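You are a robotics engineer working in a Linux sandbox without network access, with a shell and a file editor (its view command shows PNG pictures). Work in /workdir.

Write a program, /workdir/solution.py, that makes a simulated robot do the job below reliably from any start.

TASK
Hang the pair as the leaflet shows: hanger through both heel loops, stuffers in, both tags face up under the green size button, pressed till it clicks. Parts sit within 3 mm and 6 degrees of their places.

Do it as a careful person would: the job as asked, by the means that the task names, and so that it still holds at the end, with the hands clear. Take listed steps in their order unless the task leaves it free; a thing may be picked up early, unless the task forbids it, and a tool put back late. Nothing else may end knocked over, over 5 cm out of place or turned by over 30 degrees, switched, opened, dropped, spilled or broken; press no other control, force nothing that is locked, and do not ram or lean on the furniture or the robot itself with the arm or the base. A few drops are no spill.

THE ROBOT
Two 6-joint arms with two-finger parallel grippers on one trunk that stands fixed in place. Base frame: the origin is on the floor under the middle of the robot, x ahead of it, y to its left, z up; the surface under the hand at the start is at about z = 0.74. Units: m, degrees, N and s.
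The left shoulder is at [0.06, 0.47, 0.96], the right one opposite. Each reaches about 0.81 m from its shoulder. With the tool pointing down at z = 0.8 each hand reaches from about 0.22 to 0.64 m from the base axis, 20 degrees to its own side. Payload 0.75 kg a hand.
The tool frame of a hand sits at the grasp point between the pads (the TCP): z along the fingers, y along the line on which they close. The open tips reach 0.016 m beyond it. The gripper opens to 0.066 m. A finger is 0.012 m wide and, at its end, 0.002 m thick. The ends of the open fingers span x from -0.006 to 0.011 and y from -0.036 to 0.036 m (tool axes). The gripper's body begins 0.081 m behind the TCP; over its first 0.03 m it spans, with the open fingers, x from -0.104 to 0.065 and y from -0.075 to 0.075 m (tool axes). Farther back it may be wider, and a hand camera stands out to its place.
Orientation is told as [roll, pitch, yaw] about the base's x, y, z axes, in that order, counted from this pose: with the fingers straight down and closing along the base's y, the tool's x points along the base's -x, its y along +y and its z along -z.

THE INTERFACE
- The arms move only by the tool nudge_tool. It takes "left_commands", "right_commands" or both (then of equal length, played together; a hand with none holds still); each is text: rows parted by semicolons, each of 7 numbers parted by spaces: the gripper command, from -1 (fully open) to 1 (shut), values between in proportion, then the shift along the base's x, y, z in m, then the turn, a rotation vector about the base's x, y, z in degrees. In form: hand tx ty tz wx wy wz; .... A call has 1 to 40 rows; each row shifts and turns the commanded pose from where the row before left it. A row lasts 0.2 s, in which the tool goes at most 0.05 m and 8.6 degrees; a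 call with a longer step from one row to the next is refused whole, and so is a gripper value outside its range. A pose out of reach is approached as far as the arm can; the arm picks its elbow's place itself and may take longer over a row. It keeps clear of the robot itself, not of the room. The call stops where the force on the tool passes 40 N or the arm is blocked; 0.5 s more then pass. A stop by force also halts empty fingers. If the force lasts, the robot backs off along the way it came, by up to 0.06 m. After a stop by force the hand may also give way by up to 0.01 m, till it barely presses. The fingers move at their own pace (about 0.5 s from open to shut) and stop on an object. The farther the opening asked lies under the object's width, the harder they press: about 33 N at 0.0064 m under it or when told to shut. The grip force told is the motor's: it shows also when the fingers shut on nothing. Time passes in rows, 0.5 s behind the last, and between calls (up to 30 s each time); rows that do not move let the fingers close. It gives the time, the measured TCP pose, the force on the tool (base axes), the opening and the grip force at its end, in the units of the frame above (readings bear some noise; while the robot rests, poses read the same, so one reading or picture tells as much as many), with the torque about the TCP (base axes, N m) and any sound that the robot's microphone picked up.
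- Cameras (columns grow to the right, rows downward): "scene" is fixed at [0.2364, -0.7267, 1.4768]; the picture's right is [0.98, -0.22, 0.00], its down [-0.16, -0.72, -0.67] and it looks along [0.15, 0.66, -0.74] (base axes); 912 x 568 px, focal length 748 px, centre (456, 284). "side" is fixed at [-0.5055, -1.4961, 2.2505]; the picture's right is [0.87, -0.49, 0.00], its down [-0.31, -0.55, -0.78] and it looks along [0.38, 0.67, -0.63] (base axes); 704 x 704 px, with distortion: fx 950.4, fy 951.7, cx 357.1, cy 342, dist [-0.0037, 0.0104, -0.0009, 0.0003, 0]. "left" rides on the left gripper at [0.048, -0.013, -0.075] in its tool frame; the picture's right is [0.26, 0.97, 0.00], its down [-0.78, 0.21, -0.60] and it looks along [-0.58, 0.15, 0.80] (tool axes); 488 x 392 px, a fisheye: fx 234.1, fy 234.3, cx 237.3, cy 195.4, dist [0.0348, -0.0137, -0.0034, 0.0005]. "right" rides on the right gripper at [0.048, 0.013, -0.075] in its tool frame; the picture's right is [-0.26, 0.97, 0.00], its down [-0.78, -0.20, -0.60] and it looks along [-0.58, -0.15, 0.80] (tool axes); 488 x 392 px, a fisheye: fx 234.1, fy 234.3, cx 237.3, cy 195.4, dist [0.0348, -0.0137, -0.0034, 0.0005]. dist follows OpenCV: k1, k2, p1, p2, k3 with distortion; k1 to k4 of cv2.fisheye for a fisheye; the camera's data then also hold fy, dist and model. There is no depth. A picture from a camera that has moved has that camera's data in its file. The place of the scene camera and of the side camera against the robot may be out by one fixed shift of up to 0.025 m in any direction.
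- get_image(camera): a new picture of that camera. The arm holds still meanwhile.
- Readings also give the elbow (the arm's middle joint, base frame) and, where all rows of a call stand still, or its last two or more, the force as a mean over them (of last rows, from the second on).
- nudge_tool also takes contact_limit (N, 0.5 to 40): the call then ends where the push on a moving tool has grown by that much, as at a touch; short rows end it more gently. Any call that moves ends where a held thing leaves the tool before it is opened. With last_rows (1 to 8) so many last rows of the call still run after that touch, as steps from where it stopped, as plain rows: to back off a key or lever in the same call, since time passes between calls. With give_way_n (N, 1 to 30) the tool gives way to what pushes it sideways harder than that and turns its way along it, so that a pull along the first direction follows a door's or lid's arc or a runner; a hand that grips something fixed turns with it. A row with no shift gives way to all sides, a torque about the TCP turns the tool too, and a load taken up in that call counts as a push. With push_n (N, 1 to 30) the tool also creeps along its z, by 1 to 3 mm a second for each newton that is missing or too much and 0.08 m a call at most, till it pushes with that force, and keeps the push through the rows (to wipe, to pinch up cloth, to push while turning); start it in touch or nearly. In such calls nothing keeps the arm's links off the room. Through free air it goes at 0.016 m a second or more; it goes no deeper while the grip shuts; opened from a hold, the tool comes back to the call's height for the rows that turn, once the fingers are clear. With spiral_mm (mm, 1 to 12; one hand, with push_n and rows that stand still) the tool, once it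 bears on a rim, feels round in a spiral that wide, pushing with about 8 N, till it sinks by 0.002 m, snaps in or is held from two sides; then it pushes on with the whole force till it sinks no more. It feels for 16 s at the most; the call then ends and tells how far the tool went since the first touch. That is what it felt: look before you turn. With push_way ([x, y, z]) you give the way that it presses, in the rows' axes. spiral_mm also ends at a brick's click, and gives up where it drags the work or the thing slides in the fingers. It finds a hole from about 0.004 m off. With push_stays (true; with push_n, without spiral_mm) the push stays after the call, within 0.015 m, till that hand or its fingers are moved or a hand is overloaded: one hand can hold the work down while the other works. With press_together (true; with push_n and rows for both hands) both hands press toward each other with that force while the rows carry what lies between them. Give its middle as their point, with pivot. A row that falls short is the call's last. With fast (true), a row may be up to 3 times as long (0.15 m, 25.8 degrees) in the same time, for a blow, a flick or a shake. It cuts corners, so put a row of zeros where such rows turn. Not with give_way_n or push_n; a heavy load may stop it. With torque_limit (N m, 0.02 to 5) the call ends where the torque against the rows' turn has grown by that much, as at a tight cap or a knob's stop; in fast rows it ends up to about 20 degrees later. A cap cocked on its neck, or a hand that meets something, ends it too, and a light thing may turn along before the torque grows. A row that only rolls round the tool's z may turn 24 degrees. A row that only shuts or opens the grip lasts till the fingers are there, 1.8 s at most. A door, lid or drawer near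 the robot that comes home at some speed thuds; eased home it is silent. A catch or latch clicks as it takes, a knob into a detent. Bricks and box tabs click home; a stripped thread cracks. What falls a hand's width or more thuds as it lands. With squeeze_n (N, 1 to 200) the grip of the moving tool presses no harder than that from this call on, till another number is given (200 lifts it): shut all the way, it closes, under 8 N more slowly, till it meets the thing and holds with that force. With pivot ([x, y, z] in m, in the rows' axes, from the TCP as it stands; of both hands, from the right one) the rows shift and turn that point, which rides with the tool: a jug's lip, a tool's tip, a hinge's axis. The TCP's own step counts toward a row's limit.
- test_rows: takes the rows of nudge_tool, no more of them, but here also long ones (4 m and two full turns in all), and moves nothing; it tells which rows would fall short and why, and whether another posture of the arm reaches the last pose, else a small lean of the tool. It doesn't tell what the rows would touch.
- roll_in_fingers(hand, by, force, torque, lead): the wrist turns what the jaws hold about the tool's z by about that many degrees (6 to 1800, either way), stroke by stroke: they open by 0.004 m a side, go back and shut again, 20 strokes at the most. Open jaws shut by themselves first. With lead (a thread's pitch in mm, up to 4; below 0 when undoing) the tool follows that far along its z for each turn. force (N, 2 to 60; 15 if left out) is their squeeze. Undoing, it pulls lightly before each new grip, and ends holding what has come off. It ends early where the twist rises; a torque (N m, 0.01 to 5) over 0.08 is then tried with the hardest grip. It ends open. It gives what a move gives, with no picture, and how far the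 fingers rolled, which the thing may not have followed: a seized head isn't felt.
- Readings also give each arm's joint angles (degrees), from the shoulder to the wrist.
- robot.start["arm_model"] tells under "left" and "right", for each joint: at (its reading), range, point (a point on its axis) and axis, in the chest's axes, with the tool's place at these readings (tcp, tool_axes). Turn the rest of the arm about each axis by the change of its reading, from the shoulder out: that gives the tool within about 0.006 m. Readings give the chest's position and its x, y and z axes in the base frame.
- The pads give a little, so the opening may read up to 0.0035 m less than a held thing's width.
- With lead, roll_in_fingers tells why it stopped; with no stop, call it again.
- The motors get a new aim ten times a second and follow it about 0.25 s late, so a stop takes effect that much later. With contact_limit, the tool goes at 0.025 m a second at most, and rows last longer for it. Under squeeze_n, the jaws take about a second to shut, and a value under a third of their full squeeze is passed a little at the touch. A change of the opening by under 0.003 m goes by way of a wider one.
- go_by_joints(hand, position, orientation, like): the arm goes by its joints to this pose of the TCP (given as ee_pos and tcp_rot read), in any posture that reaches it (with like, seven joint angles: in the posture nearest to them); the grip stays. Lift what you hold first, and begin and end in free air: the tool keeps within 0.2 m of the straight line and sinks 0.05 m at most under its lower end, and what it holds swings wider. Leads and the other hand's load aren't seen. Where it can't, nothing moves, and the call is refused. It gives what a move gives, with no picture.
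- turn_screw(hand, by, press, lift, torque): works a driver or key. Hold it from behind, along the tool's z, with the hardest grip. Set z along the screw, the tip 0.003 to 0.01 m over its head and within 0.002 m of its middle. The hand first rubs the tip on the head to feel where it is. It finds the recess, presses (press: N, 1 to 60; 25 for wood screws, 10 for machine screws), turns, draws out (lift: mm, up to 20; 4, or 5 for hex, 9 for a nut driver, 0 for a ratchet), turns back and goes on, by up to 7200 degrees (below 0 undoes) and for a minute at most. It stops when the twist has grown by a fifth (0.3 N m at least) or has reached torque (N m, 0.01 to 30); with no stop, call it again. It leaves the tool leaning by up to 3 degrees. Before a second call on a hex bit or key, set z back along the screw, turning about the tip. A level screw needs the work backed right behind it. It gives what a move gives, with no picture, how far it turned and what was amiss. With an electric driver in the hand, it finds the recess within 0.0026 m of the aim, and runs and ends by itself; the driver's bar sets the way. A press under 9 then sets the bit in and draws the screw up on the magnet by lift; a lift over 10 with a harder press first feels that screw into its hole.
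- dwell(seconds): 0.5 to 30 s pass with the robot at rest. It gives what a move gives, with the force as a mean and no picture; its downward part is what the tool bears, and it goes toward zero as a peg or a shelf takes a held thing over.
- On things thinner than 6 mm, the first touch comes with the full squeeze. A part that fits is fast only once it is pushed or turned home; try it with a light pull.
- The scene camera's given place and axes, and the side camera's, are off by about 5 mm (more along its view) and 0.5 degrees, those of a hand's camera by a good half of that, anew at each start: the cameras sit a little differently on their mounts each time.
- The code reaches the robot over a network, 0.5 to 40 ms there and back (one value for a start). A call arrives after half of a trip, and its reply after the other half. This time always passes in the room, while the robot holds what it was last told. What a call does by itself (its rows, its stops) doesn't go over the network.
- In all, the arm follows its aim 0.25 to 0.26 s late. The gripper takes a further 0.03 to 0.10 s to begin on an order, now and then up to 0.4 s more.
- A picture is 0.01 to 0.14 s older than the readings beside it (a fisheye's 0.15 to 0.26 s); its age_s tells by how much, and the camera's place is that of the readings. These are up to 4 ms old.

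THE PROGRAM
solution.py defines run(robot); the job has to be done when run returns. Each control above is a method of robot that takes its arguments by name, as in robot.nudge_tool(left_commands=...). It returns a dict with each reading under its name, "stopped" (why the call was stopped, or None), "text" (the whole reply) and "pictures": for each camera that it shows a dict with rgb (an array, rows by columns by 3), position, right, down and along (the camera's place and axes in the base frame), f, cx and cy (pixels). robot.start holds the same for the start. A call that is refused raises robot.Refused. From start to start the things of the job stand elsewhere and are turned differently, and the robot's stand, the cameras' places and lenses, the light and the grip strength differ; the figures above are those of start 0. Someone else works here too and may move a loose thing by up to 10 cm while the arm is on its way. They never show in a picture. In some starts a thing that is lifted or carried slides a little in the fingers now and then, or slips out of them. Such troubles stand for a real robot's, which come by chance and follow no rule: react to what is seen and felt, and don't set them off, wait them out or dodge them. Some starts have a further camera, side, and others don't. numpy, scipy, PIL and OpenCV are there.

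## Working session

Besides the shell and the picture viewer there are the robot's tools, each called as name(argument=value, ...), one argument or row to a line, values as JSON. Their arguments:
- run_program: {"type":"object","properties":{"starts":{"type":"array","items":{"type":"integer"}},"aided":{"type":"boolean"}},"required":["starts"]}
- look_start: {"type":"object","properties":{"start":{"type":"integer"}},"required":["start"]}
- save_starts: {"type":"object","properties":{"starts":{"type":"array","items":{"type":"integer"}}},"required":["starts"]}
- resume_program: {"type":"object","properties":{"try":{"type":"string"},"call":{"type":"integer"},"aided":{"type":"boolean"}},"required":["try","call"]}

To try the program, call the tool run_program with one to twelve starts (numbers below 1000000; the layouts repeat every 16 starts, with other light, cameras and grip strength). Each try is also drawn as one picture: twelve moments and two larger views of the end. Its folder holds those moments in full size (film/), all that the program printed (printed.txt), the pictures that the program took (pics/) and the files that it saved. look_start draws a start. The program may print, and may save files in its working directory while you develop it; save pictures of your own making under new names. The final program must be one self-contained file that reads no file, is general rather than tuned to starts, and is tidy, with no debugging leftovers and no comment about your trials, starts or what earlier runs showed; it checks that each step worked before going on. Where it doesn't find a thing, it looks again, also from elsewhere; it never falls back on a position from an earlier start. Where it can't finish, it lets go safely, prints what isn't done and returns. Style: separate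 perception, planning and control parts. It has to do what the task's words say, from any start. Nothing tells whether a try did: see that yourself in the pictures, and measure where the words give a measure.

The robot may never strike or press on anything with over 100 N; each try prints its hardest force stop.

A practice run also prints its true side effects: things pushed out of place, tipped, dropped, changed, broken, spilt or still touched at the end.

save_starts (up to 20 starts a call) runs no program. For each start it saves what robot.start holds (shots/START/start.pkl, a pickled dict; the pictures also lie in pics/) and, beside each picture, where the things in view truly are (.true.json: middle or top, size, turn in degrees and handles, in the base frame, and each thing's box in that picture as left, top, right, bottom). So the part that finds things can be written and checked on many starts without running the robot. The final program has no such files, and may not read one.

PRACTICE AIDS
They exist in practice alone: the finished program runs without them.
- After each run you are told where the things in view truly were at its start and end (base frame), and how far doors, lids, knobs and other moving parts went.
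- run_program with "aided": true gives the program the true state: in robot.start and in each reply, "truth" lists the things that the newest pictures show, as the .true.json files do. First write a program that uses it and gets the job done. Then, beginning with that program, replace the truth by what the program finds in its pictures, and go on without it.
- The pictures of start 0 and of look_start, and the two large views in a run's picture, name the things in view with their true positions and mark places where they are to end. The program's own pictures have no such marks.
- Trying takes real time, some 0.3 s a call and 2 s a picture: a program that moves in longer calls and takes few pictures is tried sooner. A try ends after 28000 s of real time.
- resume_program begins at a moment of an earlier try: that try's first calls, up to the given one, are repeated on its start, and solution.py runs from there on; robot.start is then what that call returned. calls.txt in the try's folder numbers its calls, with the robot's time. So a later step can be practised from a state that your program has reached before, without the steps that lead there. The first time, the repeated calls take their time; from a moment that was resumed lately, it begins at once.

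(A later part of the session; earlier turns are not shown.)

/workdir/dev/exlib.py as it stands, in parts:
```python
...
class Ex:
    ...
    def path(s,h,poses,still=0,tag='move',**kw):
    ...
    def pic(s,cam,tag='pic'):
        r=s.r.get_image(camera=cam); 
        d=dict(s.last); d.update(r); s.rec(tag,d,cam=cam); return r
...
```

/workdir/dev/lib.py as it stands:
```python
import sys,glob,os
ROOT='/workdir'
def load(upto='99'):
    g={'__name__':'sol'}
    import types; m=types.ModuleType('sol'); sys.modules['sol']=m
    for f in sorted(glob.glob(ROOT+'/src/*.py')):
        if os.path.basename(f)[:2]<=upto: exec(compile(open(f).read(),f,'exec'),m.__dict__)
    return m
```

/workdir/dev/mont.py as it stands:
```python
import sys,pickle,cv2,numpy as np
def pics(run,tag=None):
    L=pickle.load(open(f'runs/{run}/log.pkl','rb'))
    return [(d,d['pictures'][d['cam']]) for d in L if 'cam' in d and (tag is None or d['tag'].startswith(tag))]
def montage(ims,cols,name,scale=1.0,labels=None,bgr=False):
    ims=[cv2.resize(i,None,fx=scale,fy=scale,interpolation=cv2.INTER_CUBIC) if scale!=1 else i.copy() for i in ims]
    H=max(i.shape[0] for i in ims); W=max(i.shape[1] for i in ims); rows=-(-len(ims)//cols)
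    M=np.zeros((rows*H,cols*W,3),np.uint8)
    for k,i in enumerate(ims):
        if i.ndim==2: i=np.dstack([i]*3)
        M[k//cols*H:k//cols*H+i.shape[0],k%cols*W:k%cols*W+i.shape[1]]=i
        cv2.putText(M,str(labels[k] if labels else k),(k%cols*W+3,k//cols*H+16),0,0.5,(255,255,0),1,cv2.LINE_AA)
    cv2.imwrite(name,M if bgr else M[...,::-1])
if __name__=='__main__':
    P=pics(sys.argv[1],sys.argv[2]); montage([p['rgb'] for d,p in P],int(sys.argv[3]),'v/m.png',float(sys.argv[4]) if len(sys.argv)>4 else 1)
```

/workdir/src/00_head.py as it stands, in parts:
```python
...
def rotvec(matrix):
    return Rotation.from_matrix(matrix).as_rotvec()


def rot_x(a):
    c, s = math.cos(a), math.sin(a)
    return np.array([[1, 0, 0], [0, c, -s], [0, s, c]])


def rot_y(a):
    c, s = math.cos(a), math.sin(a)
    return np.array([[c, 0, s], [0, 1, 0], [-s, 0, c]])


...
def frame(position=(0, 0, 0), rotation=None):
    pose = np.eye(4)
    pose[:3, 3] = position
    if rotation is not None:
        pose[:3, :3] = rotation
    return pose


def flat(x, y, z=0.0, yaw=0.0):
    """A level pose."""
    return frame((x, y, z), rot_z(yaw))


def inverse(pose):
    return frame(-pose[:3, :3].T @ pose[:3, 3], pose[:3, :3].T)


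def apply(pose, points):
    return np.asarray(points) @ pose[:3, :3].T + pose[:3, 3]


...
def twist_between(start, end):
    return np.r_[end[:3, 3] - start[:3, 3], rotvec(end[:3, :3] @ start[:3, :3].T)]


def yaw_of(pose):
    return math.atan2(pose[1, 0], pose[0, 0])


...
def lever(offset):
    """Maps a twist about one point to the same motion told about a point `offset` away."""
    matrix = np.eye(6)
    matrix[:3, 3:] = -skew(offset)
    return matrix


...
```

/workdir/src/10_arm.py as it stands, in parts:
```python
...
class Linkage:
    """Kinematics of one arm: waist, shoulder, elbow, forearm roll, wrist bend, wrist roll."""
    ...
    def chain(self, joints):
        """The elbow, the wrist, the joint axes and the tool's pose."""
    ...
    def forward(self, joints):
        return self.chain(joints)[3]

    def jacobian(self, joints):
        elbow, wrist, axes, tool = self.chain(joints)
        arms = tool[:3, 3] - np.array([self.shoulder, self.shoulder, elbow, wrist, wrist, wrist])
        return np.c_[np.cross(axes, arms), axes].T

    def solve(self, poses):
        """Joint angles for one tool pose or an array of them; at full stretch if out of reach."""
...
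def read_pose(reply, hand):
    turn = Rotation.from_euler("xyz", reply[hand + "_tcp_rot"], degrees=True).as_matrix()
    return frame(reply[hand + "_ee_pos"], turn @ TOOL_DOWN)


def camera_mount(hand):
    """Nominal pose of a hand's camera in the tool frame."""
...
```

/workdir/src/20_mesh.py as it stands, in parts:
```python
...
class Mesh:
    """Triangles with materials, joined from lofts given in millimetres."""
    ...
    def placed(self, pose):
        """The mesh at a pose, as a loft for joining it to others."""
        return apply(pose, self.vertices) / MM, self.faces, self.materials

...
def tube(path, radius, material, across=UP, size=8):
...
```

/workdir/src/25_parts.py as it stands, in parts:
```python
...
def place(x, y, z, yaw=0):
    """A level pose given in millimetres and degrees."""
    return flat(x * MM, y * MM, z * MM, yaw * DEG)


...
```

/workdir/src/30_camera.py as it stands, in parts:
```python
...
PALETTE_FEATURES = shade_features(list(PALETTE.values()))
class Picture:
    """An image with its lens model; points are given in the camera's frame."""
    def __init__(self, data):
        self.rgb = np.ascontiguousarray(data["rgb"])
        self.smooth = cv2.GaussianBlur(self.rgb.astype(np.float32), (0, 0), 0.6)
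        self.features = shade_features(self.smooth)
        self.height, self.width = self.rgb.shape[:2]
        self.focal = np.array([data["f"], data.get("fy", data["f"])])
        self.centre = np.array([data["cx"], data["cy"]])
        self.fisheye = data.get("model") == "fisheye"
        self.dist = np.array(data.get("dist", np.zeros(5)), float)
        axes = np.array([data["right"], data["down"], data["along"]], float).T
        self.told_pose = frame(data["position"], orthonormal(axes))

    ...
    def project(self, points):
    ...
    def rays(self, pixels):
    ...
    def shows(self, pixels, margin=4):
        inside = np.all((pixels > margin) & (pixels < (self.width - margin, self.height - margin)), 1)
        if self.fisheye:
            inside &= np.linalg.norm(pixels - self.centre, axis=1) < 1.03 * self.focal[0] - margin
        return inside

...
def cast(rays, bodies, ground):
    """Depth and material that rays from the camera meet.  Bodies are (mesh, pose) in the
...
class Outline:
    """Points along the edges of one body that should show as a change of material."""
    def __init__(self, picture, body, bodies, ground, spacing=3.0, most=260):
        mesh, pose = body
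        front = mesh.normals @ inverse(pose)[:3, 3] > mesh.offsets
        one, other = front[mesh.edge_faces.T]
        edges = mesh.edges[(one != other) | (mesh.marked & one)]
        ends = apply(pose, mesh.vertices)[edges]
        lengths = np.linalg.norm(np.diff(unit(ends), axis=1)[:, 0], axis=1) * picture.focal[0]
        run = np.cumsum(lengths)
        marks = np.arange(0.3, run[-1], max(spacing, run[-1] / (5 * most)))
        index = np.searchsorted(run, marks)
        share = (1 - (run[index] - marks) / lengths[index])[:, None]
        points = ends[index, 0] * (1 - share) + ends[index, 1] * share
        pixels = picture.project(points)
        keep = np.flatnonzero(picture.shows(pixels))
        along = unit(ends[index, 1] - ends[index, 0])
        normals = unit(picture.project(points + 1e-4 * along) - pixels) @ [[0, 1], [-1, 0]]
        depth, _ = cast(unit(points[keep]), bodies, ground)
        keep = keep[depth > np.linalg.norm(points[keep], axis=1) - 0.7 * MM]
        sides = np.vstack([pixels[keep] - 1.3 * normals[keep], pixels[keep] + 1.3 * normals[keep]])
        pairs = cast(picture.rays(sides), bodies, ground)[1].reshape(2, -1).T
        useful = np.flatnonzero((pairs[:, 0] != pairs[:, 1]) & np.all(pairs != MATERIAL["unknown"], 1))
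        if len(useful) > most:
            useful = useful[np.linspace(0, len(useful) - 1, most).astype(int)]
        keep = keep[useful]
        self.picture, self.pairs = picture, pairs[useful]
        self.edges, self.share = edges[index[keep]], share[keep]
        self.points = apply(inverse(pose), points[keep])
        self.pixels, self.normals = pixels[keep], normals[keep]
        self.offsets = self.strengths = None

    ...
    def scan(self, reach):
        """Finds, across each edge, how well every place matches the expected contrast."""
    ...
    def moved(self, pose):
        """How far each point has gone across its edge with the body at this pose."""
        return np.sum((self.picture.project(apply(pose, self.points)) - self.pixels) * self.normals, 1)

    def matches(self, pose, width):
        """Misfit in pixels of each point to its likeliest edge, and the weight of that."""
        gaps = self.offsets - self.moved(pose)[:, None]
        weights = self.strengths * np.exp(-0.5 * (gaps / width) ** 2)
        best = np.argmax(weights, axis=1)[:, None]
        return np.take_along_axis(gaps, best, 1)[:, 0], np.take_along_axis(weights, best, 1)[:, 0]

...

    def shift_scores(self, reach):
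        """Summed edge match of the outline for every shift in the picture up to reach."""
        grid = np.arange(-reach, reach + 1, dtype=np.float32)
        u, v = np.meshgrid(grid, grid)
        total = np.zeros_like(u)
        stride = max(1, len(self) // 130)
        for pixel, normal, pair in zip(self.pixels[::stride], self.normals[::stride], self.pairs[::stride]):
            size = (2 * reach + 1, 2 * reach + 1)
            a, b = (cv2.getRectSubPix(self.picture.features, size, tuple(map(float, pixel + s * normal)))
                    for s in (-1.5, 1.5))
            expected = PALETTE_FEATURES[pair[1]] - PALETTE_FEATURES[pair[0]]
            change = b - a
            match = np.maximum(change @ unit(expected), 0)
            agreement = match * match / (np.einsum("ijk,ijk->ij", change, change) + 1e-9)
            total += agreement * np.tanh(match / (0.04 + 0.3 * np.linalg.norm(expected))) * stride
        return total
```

```bash
cd /workdir && python3 - <<'EOF'
s=open('src/30_camera.py').read()
old=s[s.index('    def shift_scores'):]
new='''    def shift_scores(self, reach, coarse=1):
        """Mean edge match of the outline for every shift up to reach steps of coarse pixels."""
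        features = self.picture.coarse_features if coarse > 1 else self.picture.features
        size = (2 * reach + 1, 2 * reach + 1)
        total = np.zeros(size, np.float32)
        chosen = np.linspace(0, len(self) - 1, min(len(self), 110)).astype(int)
        for pixel, normal, pair in zip(self.pixels[chosen] / coarse, self.normals[chosen], self.pairs[chosen]):
            a, b = (cv2.getRectSubPix(features, size, tuple(map(float, pixel + s * normal)))
                    for s in (-1.3, 1.3))
            expected = PALETTE_FEATURES[pair[1]] - PALETTE_FEATURES[pair[0]]
            contrast = math.sqrt(expected @ expected)
            change = b - a
            match = np.maximum(change.reshape(-1, 3) @ (expected / contrast), 0).reshape(size)
            agreement = match * match / (np.einsum("ijk,ijk->ij", change, change) + 1e-9)
            total += agreement * np.tanh(match / (0.04 + 0.3 * contrast))
        return total / len(chosen)


@dataclass
class View:
    """A picture and what is expected in it, in the camera's frame."""
    picture: Picture
    ground: np.ndarray
    bodies: list

    def outline(self, mesh, pose):
        return Outline(self.picture, (mesh, pose), self.bodies + [(mesh, pose)], self.ground)


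class EdgeFit:
    """The pose of a mesh that best matches a picture, given the covariance `spread` of a guess.

    `information` and `pull` are the picture's evidence on the twist from the guess, `score` is
    the mean match of the `count` visible edge points, `surprise` the twist's squared distance."""

    FEWEST = 14

    def __init__(self, view, mesh, guess, spread, roughness):
        self.view, self.mesh, self.guess, self.spread = view, mesh, guess, spread
        self.twist, self.score, self.surprise = np.zeros(6), 0.0, 0.0
        self.information, self.pull = np.zeros((6, 6)), np.zeros(6)
        self.pixel = np.linalg.norm(apply(guess, mesh.centre)) / view.picture.focal[0]
        self.slack = roughness / self.pixel
        self.outline = view.outline(mesh, guess)
        self.width = 1.0

    @property
    def pose(self):
        return self.guess @ frame(self.twist[:3], rot(self.twist[3:]))

    @property
    def count(self):
        return len(self.outline)

    def _blur(self, spread):
        """How far, in pixels, the edges may be off with that covariance."""
        gradient = self.outline.gradient(self.guess)
        return math.sqrt(np.mean(np.sum((gradient @ spread) * gradient, axis=1)))

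    def search(self):
        """Slides the outline over the picture to where it matches best."""
        if self.count < self.FEWEST:
            return self
        self.width = self._blur(self.spread)
        if self.width < 1.5:
            return self
        middle = self.outline.points.mean(axis=0)
        pixels = self.view.picture.project(apply(self.guess, middle + 1e-5 * np.eye(4, 3, -1)))
        slope = (pixels[1:] - pixels[0]).T / 1e-5 @ lever(middle)[:3]
        scatter = slope @ self.spread @ slope.T + np.eye(2)
        gain = self.spread @ slope.T @ np.linalg.inv(scatter)
        self.width = self._blur(self.spread - gain @ slope @ self.spread)
        reach = 3 * math.sqrt(np.linalg.eigvalsh(scatter)[1])
        coarse = 2 if reach > 14 and self.mesh.radius / self.pixel > 28 else 1
        reach = int(min(reach / coarse + 1, 45))
        scores = cv2.GaussianBlur(self.outline.shift_scores(reach, coarse), (0, 0),
                                  float(np.clip(0.4 * self.width / coarse, 0.5, 2.0)))
        shifts = coarse * (np.argwhere(np.ones_like(scores))[:, ::-1] - reach)
        merit = scores.ravel() * np.exp(-0.02 * np.sum((shifts @ np.linalg.inv(scatter)) * shifts, axis=1))
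        self.twist, self.score = gain @ shifts[np.argmax(merit)], merit.max()
        return self

    def refine(self):
        """Draws the edges onto those of the picture, with an ever narrower window."""
        narrowest = max(1.0, self.slack)
        width = float(np.clip(1.3 * self.width, 1.6 * narrowest, 8.0))
        while self.count >= self.FEWEST:
            if np.abs(self.outline.moved(self.pose)).mean() > 1.5:
                self.outline = self.view.outline(self.mesh, self.pose)
                if self.count < self.FEWEST:
                    break
            self.outline.scan(int(2 * width + 3))
            for _ in range(2):
                self._step(width)
            if width == narrowest:
                self.score = self.outline.matches(self.pose, width)[1].mean()
                self.surprise = self.twist @ np.linalg.solve(self.spread, self.twist)
                return self
            width = max(narrowest, width / 1.5)
        self.score = 0.0
        return self

    def _step(self, width):
        """One Gauss-Newton step.  Each kind of edge may be biased, as blur and glare shift it."""
        gaps, weights = self.outline.matches(self.pose, width)
        gradient = self.outline.gradient(self.pose)
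        low, high = self.outline.pairs.T
        kinds = np.minimum(low, high) * len(MATERIAL) + np.maximum(low, high)
        biases = (kinds[:, None] == np.unique(kinds)) * np.sign(high - low)[:, None]
        columns = np.c_[gradient, biases * math.hypot(0.25, 0.5 * self.slack)]
        weighted = columns.T * (weights / (0.8 * width) ** 2)
        normal, pull = weighted @ columns, weighted @ (gaps + gradient @ self.twist)
        hidden = normal[:6, 6:] @ np.linalg.inv(normal[6:, 6:] + np.eye(len(pull) - 6))
        self.information = normal[:6, :6] - hidden @ normal[6:, :6]
        self.pull = pull[:6] - hidden @ pull[6:]
        self.twist = self.spread @ np.linalg.solve(np.eye(6) + self.information @ self.spread, self.pull)


'''
s=s.replace(old,new)
s=s.replace('''        self.height, self.width = self.rgb''','''        self.coarse_features = cv2.pyrDown(self.features)
        self.height, self.width = self.rgb''')
s=s.replace('''        self.edges, self.share = edges[index[keep]], share[keep]
''','')
s=s.replace('''        run = np.cumsum(lengths)
        marks = np.arange(0.3, run[-1], max(spacing, run[-1] / (5 * most)))''','''        run = np.cumsum(lengths)
        marks = np.arange(0.3, run[-1], max(spacing, run[-1] / (4 * most)))''')
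open('src/30_camera.py','w').write(s)
EOF
cat > src/40_belief.py <<'EOF'
# ======================================================================================
# Perception: one Gaussian estimate of arms, cameras and things
# ======================================================================================

def sigmas(shift, turn):
    """Six standard deviations from millimetres and degrees, each one number or three."""
    return np.r_[np.broadcast_to(shift, 3) * MM, np.broadcast_to(turn, 3) * DEG]


def carry(pose):
    """Maps the twist of a frame, in its own axes, to that of a frame fixed to it at this pose."""
    return np.kron(np.eye(2), pose[:3, :3].T) @ lever(pose[:3, 3])


class Belief:
    """An error-state Kalman filter over frames; each frame owns six of its slots."""

    def __init__(self):
        self.frames = []
        self.covariance = np.zeros((0, 0))

    def add(self, item, sigma):
        size = len(self.covariance)
        self.covariance = np.pad(self.covariance, (0, 6))
        self.covariance[size:, size:] = np.diag(np.square(sigma))
        self.frames.append(item)
        return slice(size, size + 6)

    def spread(self, rows):
        return rows @ self.covariance @ rows.T

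    def observe(self, rows, information, pull, noise):
        """Takes in evidence on the twist rows @ error, which is itself off by the noise."""
        cross = self.covariance @ rows.T
        gain = cross @ np.linalg.inv(np.eye(len(rows)) + information @ (rows @ cross + noise))
        self.covariance = self.covariance - gain @ information @ cross.T
        self.covariance = (self.covariance + self.covariance.T) / 2
        error = gain @ pull
        for item in self.frames:
            item.correct(error[item.slots])

    def fade(self, slots, keep, sigma):
        """Scales what is known of some slots by keep and adds fresh noise."""
        keep = np.broadcast_to(keep, 6)
        self.covariance[slots] *= keep[:, None]
        self.covariance[:, slots] *= keep
        self.covariance[slots, slots] += np.diag(np.square(sigma))


class Frame:
    """A pose relative to a parent (None for the room), with its error in its own axes."""

    def __init__(self, belief, local, sigma, parent=None):
        self.belief, self.local, self.parent = belief, local, parent
        self.slots = belief.add(self, sigma)

    @property
    def pose(self):
        return self.local if self.parent is None else self.parent.pose @ self.local

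    def correct(self, error):
        self.local = self.local @ frame(error[:3], rot(error[3:]))

    def rows(self):
        """The frame's twist for each slot of the belief."""
        rows = np.zeros((6, len(self.belief.covariance)))
        rows[:, self.slots] = np.eye(6)
        return rows if self.parent is None else rows + carry(self.local) @ self.parent.rows()

    def rows_from(self, other):
        """The same for its twist against another frame."""
        if other is None:
            return self.rows()
        return self.rows() - carry(inverse(other.pose) @ self.pose) @ other.rows()

    def loosen(self, sigma):
        self.belief.fade(self.slots, 1.0, sigma)

    def reset(self, local, sigma, parent=None):
        self.local, self.parent = local, parent
        self.belief.fade(self.slots, 0.0, sigma)

    def attach(self, parent):
        """From now on the frame moves with this parent."""
        change = np.eye(len(self.belief.covariance))
        change[self.slots] = self.rows_from(parent)
        self.belief.covariance = self.belief.spread(change)
        self.local = self.pose if parent is None else inverse(parent.pose) @ self.pose
        self.parent = parent


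class Joints(Frame):
    """The tool's pose by the joint readings and the estimated offsets of the joints."""

    def __init__(self, belief, linkage, readings):
        super().__init__(belief, None, np.full(6, 2.6 * DEG))
        self.linkage, self.readings, self.offsets = linkage, readings, np.zeros(6)

    @property
    def pose(self):
        return self.linkage.forward(self.readings + self.offsets)

    def correct(self, error):
        self.offsets = self.offsets + error

    def rows(self):
        rows = np.zeros((6, len(self.belief.covariance)))
        rows[:, self.slots] = (np.kron(np.eye(2), self.pose[:3, :3].T)
                               @ self.linkage.jacobian(self.readings + self.offsets))
        return rows


class Tool(Frame):
    """A hand's true pose: that of its joints, and a small error that changes with the posture."""

    SIGMA = sigmas(1.6, 0.45)

    def __init__(self, belief, hand, reply):
        self.hand, self.linkage = hand, Linkage(hand)
        self.joints = Joints(belief, self.linkage, self.linkage.solve(read_pose(reply, hand)))
        super().__init__(belief, np.eye(4), self.SIGMA, self.joints)
        self.gap = reply[hand + "_finger_gap"]
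        self.camera = Frame(belief, camera_mount(hand), sigmas(3.0, 0.25), self)
        self.told_mount = inverse(read_pose(reply, hand)) @ Picture(reply["pictures"][hand]).told_pose
        self.finger_fits = 0

    def read(self, pose):
        """Takes a new reading of the tool's pose."""
        readings = self.linkage.solve(pose)
        keep = math.exp(-np.linalg.norm(readings - self.joints.readings) / (60 * DEG))
        self.joints.readings = readings
        self.local = frame(keep * self.local[:3, 3], rot(keep * rotvec(self.local[:3, :3])))
        self.belief.fade(self.slots, keep, self.SIGMA * math.sqrt(1 - keep * keep))

    def readings_for(self, poses):
        """What the joints will read when the tool truly is at these poses."""
        return self.linkage.solve(poses @ inverse(self.local)) - self.joints.offsets

    def fingers(self, meshes):
        """The fingers as bodies in the tool frame."""
        return [(mesh, frame((0, side * self.gap / 2, 0))) for mesh, side in zip(meshes, (-1, 1))]


class Thing(Frame):
    """A part in the room.  It is `found` while the pictures bear its pose out."""

    def __init__(self, belief, kind):
        super().__init__(belief, np.eye(4), np.zeros(6))
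        self.kind, self.found = kind, False

    @property
    def name(self):
        return self.kind.name

    @property
    def held(self):
        return isinstance(self.parent, Tool)

    def stand(self, parent, height, sigma):
        """The thing now lies level at this height over its parent (or the floor)."""
        self.attach(parent)
        self.local = flat(*self.local[:2, 3], height, yaw_of(self.local))
        self.belief.fade(self.slots, [1, 1, 0, 0, 0, 1], sigma)


EOF
cat > src/50_eyes.py <<'EOF'
# ======================================================================================
# Perception: keeping the estimate up to date
# ======================================================================================

DECK_EDGE, DECK_BOTTOM, DECK_TOP = 0.18, 0.79, 0.835
DECK = Mesh([box(-200, DECK_EDGE / MM, -700, 700, DECK_BOTTOM / MM, DECK_TOP / MM, "unknown")])
TABLE = flat(0, 0, TABLE_Z)
GOOD_MATCH = 0.3


class Scene:
    """All that is known of the robot and the things."""

    def __init__(self, start):
        self.belief = Belief()
        self.tools = {hand: Tool(self.belief, hand, start) for hand in HANDS}
        self.cameras = {hand: tool.camera for hand, tool in self.tools.items()}
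        for name, data in start["pictures"].items():
            if name not in HANDS:
                self.cameras[name] = Frame(self.belief, Picture(data).told_pose, sigmas(14, 0.6))
        kinds = [JIG, REST, LEFT_SHOE, RIGHT_SHOE, HANGER, KRAFT_TAG, BARCODE_TAG, STUFFER, STUFFER, BUTTON]
        self.things = [Thing(self.belief, kind) for kind in kinds + OTHER_BUTTONS]

    def one(self, kind):
        return self.all(kind)[0]

    def all(self, kind):
        return [thing for thing in self.things if thing.kind is kind]

    def robot_bodies(self, camera):
        """The robot's own parts that may hide something from a camera, in the room's frame."""
        bodies = [(DECK, np.eye(4))]
        for hand, tool in self.tools.items():
            bodies += [(mesh, tool.pose @ pose) for mesh, pose in tool.fingers(FINGER_MASKS)]
            if hand != camera:
                elbow, wrist, axes, _ = tool.linkage.chain(tool.joints.readings + tool.joints.offsets)
                limbs = [tube(np.array(ends) / MM, 50, "unknown", axes[1])
                         for ends in ((tool.linkage.shoulder - 0.12 * UP, tool.linkage.shoulder),
                                      (tool.linkage.shoulder, elbow), (elbow, wrist))]
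                bodies += [(HAND, tool.pose), (Mesh(limbs), np.eye(4))]
        return bodies

    def view(self, camera, picture, without=()):
        into = inverse(self.cameras[camera].pose)
        bodies = [(thing.kind.mesh, thing.pose) for thing in self.things if thing.found and thing not in without]
        return View(picture, into @ TABLE, [(mesh, into @ pose) for mesh, pose in bodies + self.robot_bodies(camera)])

    def fit(self, camera, view, item, mesh, roughness):
        """Fits a frame's mesh to a picture; a good fit goes into the estimate."""
        eye = self.cameras[camera]
        rows, guess = item.rows_from(eye), inverse(eye.pose) @ item.pose
        reach = np.linalg.norm(apply(guess, mesh.centre))
        about_middle = lever(-mesh.centre)
        noise = np.diag(np.r_[[0.5 * roughness + 0.001 * reach] * 3, [0.4 * roughness / mesh.radius + 0.1 * DEG] * 3] ** 2)
        noise = about_middle @ noise @ about_middle.T
        fit = EdgeFit(view, mesh, guess, self.belief.spread(rows) + noise, roughness).search().refine()
        fit.good = fit.score > GOOD_MATCH + 2 / max(fit.count, 1) and fit.surprise < 30
        if fit.good:
            self.belief.observe(rows, fit.information, fit.pull, noise)
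        return fit

    def sight(self, camera, picture, thing):
        return self.fit(camera, self.view(camera, picture, [thing]), thing, thing.kind.mesh, thing.kind.roughness)

    def sight_fingers(self, hand, picture):
        """Finds where the camera sits on its hand from the outline of the open fingers."""
        tool = self.tools[hand]
        mesh = Mesh([mesh.placed(pose) for mesh, pose in tool.fingers(FINGERS)])
        backdrop = frame((0, 0, 0.3), rot_x(math.pi) @ rot_y(0.3))
        fit = self.fit(hand, View(picture, backdrop, []), tool, mesh, 0.15 * MM)
        tool.finger_fits += fit.good
        return fit


EOF
cat > dev/tl.py <<'EOF'
import sys,time,pickle,json,glob; sys.path.insert(0,'/workdir/dev')
import lib
S=lib.load('98'); globals().update({k:v for k,v in S.__dict__.items() if not k.startswith('__')})
from mont import pics,montage
np.set_printoptions(suppress=True,linewidth=200,precision=2)
def shot(n): return pickle.load(open(f'/workdir/shots/{n}/start.pkl','rb'))
def truth(n):
    T={}
    for f in glob.glob(f'/workdir/shots/{n}/pics/*.true.json'):
        for t in json.load(open(f))['things']: T[t['name'],tuple(t['centre'])]=t
    return list(T.values())
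CEN={'light blue trainer':82.3,'studded hanger':-25.7,'kraft tag':-19.9,'barcode tag':-19.9}
NAME={'left shoe':'light blue trainer','right shoe':'light blue trainer','hanger':'studded hanger','kraft tag':'kraft tag','barcode tag':'barcode tag','stuffer':'pulp stuffer','rest':'tag rest','green button':'green size button','yellow button':'yellow size button','red button':'red size button'}
def tpose(t): return flat(*t['centre'][:2],t['foot_top_z'][0],(t['yaw']+90)*DEG)@flat(-CEN.get(t['name'],0)*MM,0)
def draw(scene,cam,pic,things=None,scale=1.5,crop=None):
    im=cv2.resize(pic.rgb,None,fx=scale,fy=scale,interpolation=cv2.INTER_CUBIC)
    for t in things or scene.things:
        if not t.found: continue
        v=scene.view(cam,pic,[t]); P=inverse(scene.cameras[cam].pose)@t.pose
        try: o=v.outline(t.kind.mesh,P)
        except Exception as e: print('draw',t.name,e); continue
        if not len(o): continue
        o.scan(4); r,wt=o.matches(P,1.3)
        for p,w in zip((o.pixels+.5)*scale-.5,wt): cv2.circle(im,(int(p[0]*16),int(p[1]*16)),16,(255,255,0) if w>0.3 else (255,0,0),-1,cv2.LINE_AA,4)
    return im
EOF
cat > dev/t2.py <<'EOF'
from tl import *
for run,n in (('005_start0',0),):
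    d=shot(n); L=pickle.load(open(f'runs/{run}/log.pkl','rb')); sc=Scene(L[0]); T=truth(n)
    for th in sc.things:
        if th.kind is JIG: th.reset(place(332.2,-49.7,740),sigmas((5,5,.2),(.1,.1,3))); th.found=True; continue
        c=[t for t in T if t['name']==NAME[th.name]]
        if th.kind in(LEFT_SHOE,RIGHT_SHOE): c.sort(key=lambda t:t['centre'][1]*(1 if th.kind is LEFT_SHOE else -1))
        t=c[0]; T.remove(t); th.true=tpose(t); th.reset(tpose(t),sigmas((5,5,.2),(.1,.1,3))); th.found=True
    for cam in ('scene','side','left','right'):
        p=Picture(L[0]['pictures'][cam]); t0=time.process_time()
        if cam in HANDS: f=sc.sight_fingers(cam,p); print('fingers %.2f'%f.score,f.count,end=' | ')
        for th in sc.things:
            f=sc.sight(cam,p,th)
            if f.count>=14: print('%s %.2f/%d/%.0f%s'%(th.name[:6],f.score,f.count,f.surprise,'' if f.good else '!'),end=' ')
        print(cam,'%.1fs'%(time.process_time()-t0))
    for d in L:
        if d.get('cam') not in HANDS: continue
        cam=d['cam']; p=Picture(d['pictures'][cam]); tool=sc.tools[cam]; tool.read(p.told_pose@inverse(tool.told_mount)); tool.gap=d[cam+'_finger_gap']; t0=time.process_time()
        before=tool.pose
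        f=sc.sight_fingers(cam,p); print(d['tag'],'fingers %.2f'%f.score,f.count,end=' | ')
        for th in sc.things:
            if np.linalg.norm(th.pose[:3,3]-tool.pose[:3,3])>0.22: continue
            f=sc.sight(cam,p,th)
            if f.count>=14: print('%s %.2f/%d/%.0f%s'%(th.name[:6],f.score,f.count,f.surprise,'' if f.good else '!'),end=' ')
        print(cam,'%.1fs'%(time.process_time()-t0),twist_between(before,tool.pose)/sigmas(1,1),tool.camera.local[:3,3]/MM)
    for h in HANDS: print(sc.tools[h].joints.offsets/DEG)
    for th in sc.things[1:]: print(th.name,twist_between(th.true,th.pose)/sigmas(1,1))
EOF
python3 dev/t2.py
```

```text
jig 0.73/247/1 rest 0.61/115/0 left s 0.59/260/2 right  0.57/215/0 hanger 0.34/57/0 kraft  0.67/81/0 barcod 0.61/81/0 stuffe 0.68/48/0 stuffe 0.51/50/0 green  0.46/14/0 yellow 0.61/15/0 red bu 0.53/15/0 scene 0.3s
rest 0.44/57/1 left s 0.57/183/0 right  0.59/98/0 hanger 0.30/67/0! kraft  0.47/51/0 barcod 0.56/48/0 stuffe 0.53/26/0 stuffe 0.39/14/0! side 0.2s
fingers 0.54 209 | jig 0.60/121/4 rest 0.63/159/1 right  0.64/252/2 hanger 0.41/111/0 kraft  0.60/97/0 barcod 0.81/102/1 stuffe 0.51/35/1 left 0.2s
fingers 0.40 201 | jig 0.60/173/1 rest 0.63/47/1 left s 0.52/145/1 right  0.56/21/1 kraft  0.61/58/0 barcod 0.64/70/0 stuffe 0.49/30/1 stuffe 0.51/30/1 right 0.2s
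hanger fingers 0.39 209 | rest 0.59/183/3 hanger 0.61/260/2 kraft  0.66/60/0 barcod 0.77/26/0 yellow 0.82/25/0 red bu 0.77/24/0 left 0.1s [-3.64  1.68 -0.72 -0.4  -0.43 -0.41] [ 49.09 -12.03 -77.61]
hanger fingers 0.38 209 | rest 0.63/128/3 hanger 0.65/241/1 kraft  0.49/109/0 barcod 0.75/85/0 yellow 0.76/22/0 red bu 0.76/20/0 left 0.1s [ 0.95 -3.37  1.6   0.02 -0.08 -0.12] [ 49.07 -12.02 -77.66]
hanger fingers 0.33 211 | rest 0.62/117/3 hanger 0.64/236/1 kraft  0.54/114/0 barcod 0.67/74/0 green  0.28/16/0! yellow 0.71/21/1 red bu 0.73/17/1 left 0.1s [ 0.13 -1.96  0.89 -0.48  0.04 -0.65] [ 49.07 -12.03 -77.64]
hanger fingers 0.28 210 | rest 0.50/168/0 hanger 0.43/248/2 kraft  0.53/105/1 barcod 0.68/61/0 yellow 0.80/25/1 left 0.1s [-0.11  0.05 -0.26 -0.25 -0.12 -0.14] [ 49.07 -12.05 -77.63]
hanger fingers 0.28 210 | rest 0.59/134/2 hanger 0.57/260/3 kraft  0.56/178/0 barcod 0.67/126/1 green  0.32/26/0! left 0.1s [-0.89 -1.27 -1.13 -0.12  0.3  -0.07] [ 49.08 -12.06 -77.63]
hanger fingers 0.39 209 | rest 0.71/96/2 hanger 0.56/238/2 green  0.35/29/0! red bu 0.77/25/1 left 0.1s [-1.51 -2.04 -0.07 -0.04  0.15  0.03] [ 49.09 -12.1  -77.65]
hanger fingers 0.25 210 | rest 0.75/145/3 hanger 0.60/252/4 kraft  0.52/114/0 barcod 0.52/72/0 green  0.30/35/1! yellow 0.76/14/0 red bu 0.74/24/1 left 0.1s [ 0.77  2.08 -1.06 -0.56 -0.47 -0.56] [ 49.11 -12.1  -77.66]
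hanger fingers 0.16 210 | rest 0.59/167/1 hanger 0.48/260/5 kraft  0.53/167/1 barcod 0.60/116/1 green  0.43/26/1 left 0.1s [-1.46  0.03 -1.42 -0.06  0.13  0.04] [ 49.11 -12.1  -77.65]
hanger fingers 0.33 210 | rest 0.73/97/3 hanger 0.46/213/3 kraft  0.74/50/1 green  0.36/28/2! red bu 0.76/25/1 left 0.1s [-1.69 -2.77 -0.12 -0.02  0.14  0.18] [ 49.12 -12.12 -77.68]
tags fingers 0.27 210 | rest 0.71/177/5 hanger 0.50/143/2 kraft  0.63/179/0 barcod 0.78/167/0 green  0.34/22/1! yellow 0.81/24/0 left 0.1s [-0.51 -3.47  1.43  0.05 -0.13 -0.17] [ 49.11 -12.12 -77.68]
tags fingers 0.38 210 | rest 0.40/168/3 hanger 0.55/143/2 kraft  0.59/201/1 barcod 0.78/192/0 yellow 0.75/23/0 left 0.1s [ 0.79 -2.85  0.71 -0.4  -0.23  0.06] [ 49.11 -12.1  -77.66]
tags fingers 0.32 210 | rest 0.72/118/2 kraft  0.60/203/1 barcod 0.68/168/0 yellow 0.86/25/0 left 0.1s [ 0.35 -2.26  0.21 -0.27  0.43 -0.31] [ 49.12 -12.08 -77.66]
tags fingers 0.21 209 | rest 0.50/153/1 hanger 0.34/95/1 kraft  0.63/207/0 barcod 0.64/216/1 left 0.1s [ 0.48 -0.62 -0.61 -0.2   0.27 -0.07] [ 49.12 -12.08 -77.66]
tags fingers 0.12 209 | rest 0.52/132/1 hanger 0.40/105/0 kraft  0.57/155/1 barcod 0.62/149/0 left 0.1s [ 0.27  0.99 -1.03 -0.14  0.13 -0.  ] [ 49.12 -12.08 -77.66]
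tags fingers 0.24 209 | rest 0.74/129/1 hanger 0.71/43/0 kraft  0.57/173/0 barcod 0.62/129/0 yellow 0.79/30/1 left 0.1s [ 0.56 -1.02  0.39 -0.28 -0.13 -0.36] [ 49.12 -12.07 -77.66]
button fingers 0.11 209 | rest 0.31/139/2! hanger 0.61/47/4 kraft  0.67/53/2 green  0.15/31/1! left 0.1s [-0.47 -2.52  2.18 -0.51 -0.18 -0.22] [ 49.12 -12.08 -77.66]
button fingers 0.40 209 | rest 0.59/118/3 hanger 0.47/148/1 kraft  0.63/149/1 yellow 0.72/31/1 red bu 0.77/30/0 left 0.1s [ 1.76  0.73 -0.04  0.6   0.12  0.48] [ 49.12 -12.05 -77.67]
button fingers 0.32 210 | yellow 0.85/36/0 red bu 0.78/30/0 left 0.1s [ 0.66  0.82 -0.21  0.05  0.03  0.11] [ 49.12 -12.05 -77.69]
jig fingers 0.54 210 | jig 0.51/235/4 stuffe 0.58/54/1 left 0.0s [ 0.52  2.23  1.32 -0.33 -0.1   0.31] [ 49.12 -12.04 -77.7 ]
jig fingers 0.40 211 | jig 0.62/259/1 stuffe 0.48/57/2 left 0.1s [ 1.56  1.31  0.89 -0.09  0.07  0.24] [ 49.12 -12.04 -77.69]
jig fingers 0.35 211 | jig 0.65/260/3 stuffe 0.65/45/0 left 0.1s [ 0.22 -1.09  2.29 -0.34  0.07  0.01] [ 49.11 -12.05 -77.69]
jig fingers 0.16 210 | jig 0.49/235/1 stuffe 0.45/63/1 left 0.1s [0.33 0.72 0.43 0.06 0.15 0.09] [ 49.12 -12.05 -77.69]
jig fingers 0.21 210 | jig 0.70/223/1 stuffe 0.55/44/1 left 0.0s [ 0.43  0.07  1.04 -0.24  0.06 -0.27] [ 49.12 -12.05 -77.69]
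jig fingers 0.43 203 | jig 0.58/260/2 right  0.57/202/1 stuffe 0.56/62/1 right 0.1s [ 0.76 -0.53  2.65  0.36  0.32 -0.15] [ 45.94  13.44 -70.24]
jig fingers 0.30 202 | jig 0.56/260/1 stuffe 0.37/14/0! right 0.0s [-0.76 -0.5   1.25 -0.1  -0.14  0.12] [ 45.93  13.44 -70.25]
jig fingers 0.32 202 | jig 0.61/260/2 stuffe 0.65/74/1 right 0.1s [-0.05 -0.8   1.36  0.05 -0.41 -0.09] [ 45.94  13.45 -70.2 ]
jig fingers 0.36 202 | jig 0.59/260/0 stuffe 0.59/40/0 right 0.0s [ 0.22 -0.1   0.41 -0.18 -0.17 -0.04] [ 45.94  13.46 -70.15]
jig fingers 0.08 202 | jig 0.44/260/1 right  0.65/36/0 right 0.1s [-0.3  -0.19  1.3   0.1   0.16  0.07] [ 45.95  13.47 -70.15]
jig fingers 0.14 202 | jig 0.47/260/1 stuffe 0.46/39/0 right 0.1s [-0.59  0.37  0.54 -0.05  0.01 -0.24] [ 45.95  13.47 -70.15]
[-0.33 -0.55  0.34 -1.82 -3.59  3.14]
[ 0.18  0.13  0.01 -1.09 -0.72  1.89]
rest [ 6.93 -1.22 -0.19  0.03  0.   -0.93]
left shoe [-0.18 -1.5  -0.01  0.06 -0.01 -0.63]
right shoe [ 2.68 -2.76  0.07  0.07  0.01 -1.09]
hanger [ 8.39 -1.04  0.5   0.03 -0.02 -0.93]
kraft tag [ 6.04 -1.48 -0.06 -0.02 -0.05 -1.02]
barcode tag [ 5.96 -1.75 -0.06 -0.11 -0.   -1.07]
stuffer [ 1.8  -2.18 -0.09  0.01 -0.   -0.76]
stuffer [ 1.77 -1.14  0.02 -0.    0.   -0.35]
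green button [ 7.73  0.96 -0.04  0.    0.    0.44]
yellow button [ 6.74 -2.21 -0.06 -0.   -0.    0.2 ]
red button [ 7.4  -2.45 -0.06 -0.   -0.   -0.16]
```

```bash
cd /workdir && cat > dev/t3.py <<'EOF'
from tl import *
JG=[(.29,-.05),(.35,-.05),(.49,-.095),(.34,-.16),(.32,-.16),(.44,0),(.305,-.095),(.32,.065),(.29,-.06),(.385,-.04),(.40,-.035),(.36,-.11),(.395,-.207),(.40,-.11),(.39,-.172),(.415,-.05)]
names=list(PALETTE); stats={k:[] for k in names}; tabs=[]; crops=[]
for n in range(16):
    d=shot(n); sc=Scene(d); T=truth(n)
    for th in sc.things:
        if th.kind is JIG: th.reset(flat(JG[n][0]+.042,JG[n][1],.74),sigmas((15,15,.2),(.1,.1,8))); th.found=True; continue
        c=[t for t in T if t['name']==NAME[th.name]]
        if not c: continue
        t=c[0]; T.remove(t); th.true=tpose(t); th.reset(tpose(t),sigmas((1,1,.2),(.1,.1,1))); th.found=True
    for cam in ('scene','side','left','right'):
        p=Picture(d['pictures'][cam]); ok={}
        if cam in HANDS: sc.sight_fingers(cam,p)
        for th in sc.things[1:]+sc.things[:1]:
            if th.found: ok[th]=sc.sight(cam,p,th)
        v=sc.view(cam,p); u,w=np.meshgrid(np.arange(0,p.width,2),np.arange(0,p.height,2)); px=np.c_[u.ravel(),w.ravel()]
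        r=p.rays(px); dep,mat=cast(r,v.bodies,v.ground); W=apply(sc.cameras[cam].pose,r*dep[:,None])
        mat[~p.shows(px)|(W[:,0]>.62)|(np.abs(W[:,1])>.6)]=MATERIAL['unknown']
        M=mat.reshape(u.shape).astype(np.uint8); F=p.features[::2,::2]; C=p.rgb[::2,::2]
        tab=np.median(F[M==0],0); tabs.append(np.r_[np.median(C[M==0],0),tab])
        for k,name in enumerate(names[:-1]):
            m=cv2.erode((M==k).astype(np.uint8),np.ones((2,2)),borderValue=0)>0
            if name!='table': m=m&(cv2.erode((M==k).astype(np.uint8),np.ones((2,2)),anchor=(0,0))>0)
            if m.sum()>3: stats[name].append(np.median(F[m],0)-tab+PALETTE_FEATURES[0])
        g=sc.one(BUTTON); q=p.project(apply(inverse(sc.cameras[cam].pose),g.pose[None,:3,3]+UP*.008))
        if p.shows(q,20)[0] and ok[g].count>5:
            x,y=q[0].astype(int); crops.append((cv2.resize(p.rgb[y-20:y+20,x-20:x+20],None,fx=3.5,fy=3.5,interpolation=cv2.INTER_CUBIC),'%d%s %.2f/%d'%(n,cam[:2],ok[g].score,ok[g].count)))
tabs=np.array(tabs); print(np.percentile(tabs,[0,10,50,90,100],axis=0))
for k,name in enumerate(names[:-1]):
    if stats[name]:
        a=np.array(stats[name]); print('%-8s'%name,len(a),PALETTE_FEATURES[k],'| p10',np.percentile(a,10,axis=0),'p50',np.median(a,0),'p90',np.percentile(a,90,axis=0))
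montage([c for c,l in crops],10,'v/m.png',labels=[l for c,l in crops])
EOF
python3 dev/t3.py
```

```text
[[ 42.    67.    55.     1.66  -0.27  -0.22]
 [ 51.3   76.9   65.     1.71  -0.26  -0.02]
 [ 74.5  105.    90.5    1.82  -0.23   0.02]
 [ 99.   133.1  113.4    1.9   -0.18   0.06]
 [144.   208.   180.     2.05   0.12   0.09]]
table    64 [ 1.84 -0.33  0.03] | p10 [ 1.84 -0.33  0.03] p50 [ 1.84 -0.33  0.03] p90 [ 1.84 -0.33  0.03]
white    64 [ 2.14  0.01 -0.03] | p10 [ 2.1  -0.12 -0.04] p50 [ 2.14 -0.08 -0.03] p90 [ 2.18 -0.06  0.03]
metal    63 [ 2.09 -0.01  0.03] | p10 [ 1.94 -0.13  0.01] p50 [ 2.05 -0.09  0.03] p90 [ 2.13 -0.08  0.07]
blue     51 [ 1.7  -0.39  0.57] | p10 [ 1.62 -0.45  0.36] p50 [ 1.67 -0.39  0.45] p90 [ 1.78 -0.3   0.49]
black    47 [1.61 0.01 0.03] | p10 [ 1.58 -0.12 -0.  ] p50 [ 1.65 -0.07  0.01] p90 [ 1.79 -0.06  0.03]
wood     62 [ 1.96  0.18 -0.39] | p10 [ 1.85  0.02 -0.37] p50 [ 1.91  0.07 -0.34] p90 [ 1.94  0.08 -0.27]
kraft    55 [ 2.06  0.12 -0.4 ] | p10 [ 2.02 -0.01 -0.39] p50 [ 2.05  0.04 -0.36] p90 [ 2.08  0.06 -0.33]
print    50 [ 1.83  0.12 -0.19] | p10 [ 1.83 -0.   -0.29] p50 [ 1.86  0.05 -0.26] p90 [ 1.9   0.06 -0.2 ]
cloth    57 [ 2.05 -0.13  0.19] | p10 [ 1.99 -0.23  0.14] p50 [ 2.06 -0.19  0.15] p90 [ 2.1  -0.17  0.16]
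purple   51 [1.91 0.17 0.34] | p10 [ 1.89 -0.08  0.22] p50 [ 1.99 -0.04  0.23] p90 [ 2.05 -0.03  0.26]
lining   49 [1.68 0.23 0.48] | p10 [ 1.57 -0.12  0.31] p50 [ 1.66 -0.04  0.34] p90 [ 1.76 -0.02  0.38]
sole     51 [2.08 0.02 0.03] | p10 [ 1.9  -0.13  0.03] p50 [ 2.   -0.09  0.04] p90 [ 2.05 -0.07  0.06]
pulp     58 [ 1.97  0.04 -0.1 ] | p10 [ 1.85 -0.1  -0.1 ] p50 [ 1.95 -0.06 -0.09] p90 [ 2.05 -0.05 -0.07]
green    47 [ 1.72 -0.63 -0.09] | p10 [ 1.67 -0.63 -0.13] p50 [ 1.89 -0.48 -0.11] p90 [ 1.99 -0.36 -0.07]
yellow   46 [ 2.01  0.11 -1.  ] | p10 [ 1.87 -0.04 -0.96] p50 [ 2.   -0.   -0.62] p90 [ 2.08  0.02 -0.38]
red      35 [ 1.77  0.87 -0.38] | p10 [ 1.65  0.18 -0.45] p50 [ 1.85  0.39 -0.3 ] p90 [ 1.99  0.59 -0.17]
steel    34 [ 1.98 -0.   -0.02] | p10 [ 1.98 -0.11  0.01] p50 [ 2.01 -0.08  0.02] p90 [ 2.04 -0.07  0.02]
```

View /workdir/v/m.png

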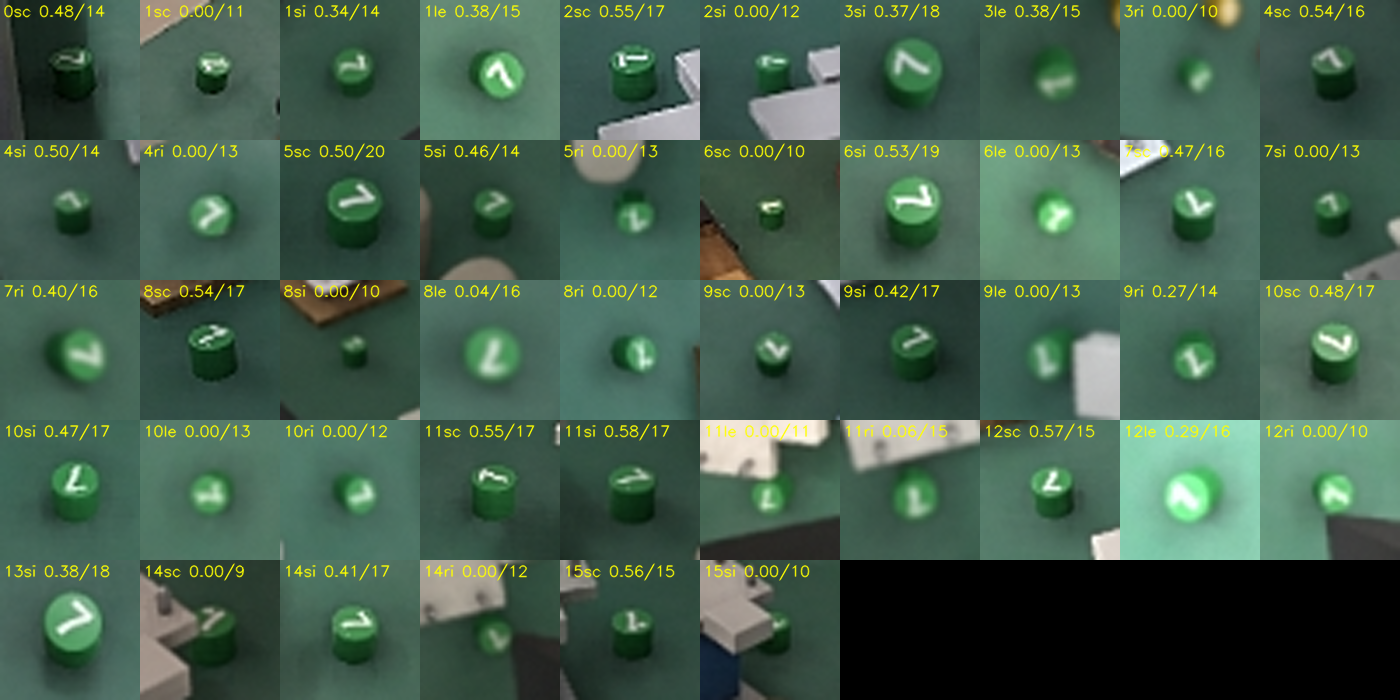

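```bash
cd /workdir && python3 - <<'EOF'
import numpy as np,json
M=np.array([[0.13, 0.71, -0.41], [0.19, -0.71, -0.41], [0.07, 0.0, 0.82]])
F=dict(table=(1.82,-.23,.02),white=(2.12,0.02,-0.04),metal=(2.03,0.01,0.02),blue=(1.65,-0.29,0.44),black=(1.60,0.02,0),wood=(1.89,0.17,-0.35),kraft=(2.03,0.14,-0.37),print=(1.80,0.15,-0.2),cloth=(2.04,-0.09,0.14),purple=(1.95,0.08,0.24),lining=(1.64,0.08,0.34),sole=(1.98,0.01,0.03),pulp=(1.93,0.04,-0.10),green=(1.66,-0.55,-0.13),litgreen=(1.89,-0.42,-0.12),yellow=(1.98,0.1,-0.9),red=(1.8,0.7,-0.4),steel=(1.97,0.02,0.01))
print({k:tuple(int(round(x)) for x in np.exp(np.array(v)@np.linalg.inv(M))-14) for k,v in F.items()})
for n in (0,4):
  T=json.load(open(f'shots/{n}/pics/000_scene.true.json'))
  print(T.keys())
  for t in T['things']:
    if 'train' in t['name'] or 'strap' in t['name']: print(t)
EOF
```

```text
{'table': (74, 107, 92), 'white': (221, 215, 207), 'metal': (169, 166, 172), 'blue': (35, 60, 90), 'black': (47, 46, 47), 'wood': (144, 110, 77), 'kraft': (207, 168, 114), 'print': (105, 83, 70), 'cloth': (155, 177, 199), 'purple': (136, 120, 176), 'lining': (52, 45, 81), 'sole': (147, 144, 151), 'pulp': (135, 127, 114), 'green': (32, 87, 44), 'litgreen': (79, 154, 94), 'yellow': (198, 170, 52), 'red': (181, 59, 59), 'steel': (144, 140, 144)}
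dict_keys(['time_s', 'things'])
{'name': 'light blue trainer', 'centre': [0.358, -0.362, 0.782], 'size': [0.072, 0.181, 0.083], 'yaw': 13.0, 'tilt': 0, 'foot_top_z': [0.74, 0.823], 'box': [447, 403, 557, 549]}
{'name': 'light blue trainer', 'centre': [0.47, 0.087, 0.782], 'size': [0.072, 0.181, 0.083], 'yaw': 1.0, 'tilt': 0, 'foot_top_z': [0.74, 0.823], 'box': [461, 144, 525, 229]}
{'name': 'shoe strap', 'centre': [0.47, 0.096, 0.802], 'handles': [[0.502, 0.093, 0.784]], 'moves': 'turns', 'axis': [0.01, -1.0, 0.0], 'pivot': [0.439, 0.091, 0.78], 'now': -0.0, 'shut_open': [0.0, 110.0], 'box': [471, 145, 519, 177]}
{'name': 'shoe strap', 'centre': [0.356, -0.353, 0.802], 'handles': [[0.325, -0.363, 0.784]], 'moves': 'turns', 'axis': [-0.22, 0.97, 0.0], 'pivot': [0.387, -0.35, 0.78], 'now': -0.0, 'shut_open': [0.0, 110.0], 'box': [468, 427, 533, 479]}
dict_keys(['time_s', 'things'])
{'name': 'light blue trainer', 'centre': [0.34, -0.564, 0.782], 'size': [0.072, 0.181, 0.083], 'yaw': 165.0, 'tilt': 0, 'foot_top_z': [0.74, 0.823], 'box': [435, 394, 501, 563]}
{'name': 'light blue trainer', 'centre': [0.498, -0.072, 0.782], 'size': [0.072, 0.181, 0.083], 'yaw': -119.0, 'tilt': 0, 'foot_top_z': [0.74, 0.823], 'box': [444, 206, 540, 268]}
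{'name': 'shoe strap', 'centre': [0.506, -0.077, 0.802], 'handles': [[0.487, -0.104, 0.784]], 'moves': 'turns', 'axis': [-0.87, 0.49, 0.0], 'pivot': [0.517, -0.048, 0.78], 'now': -0.0, 'shut_open': [0.0, 110.0], 'box': [485, 213, 506, 249]}
```

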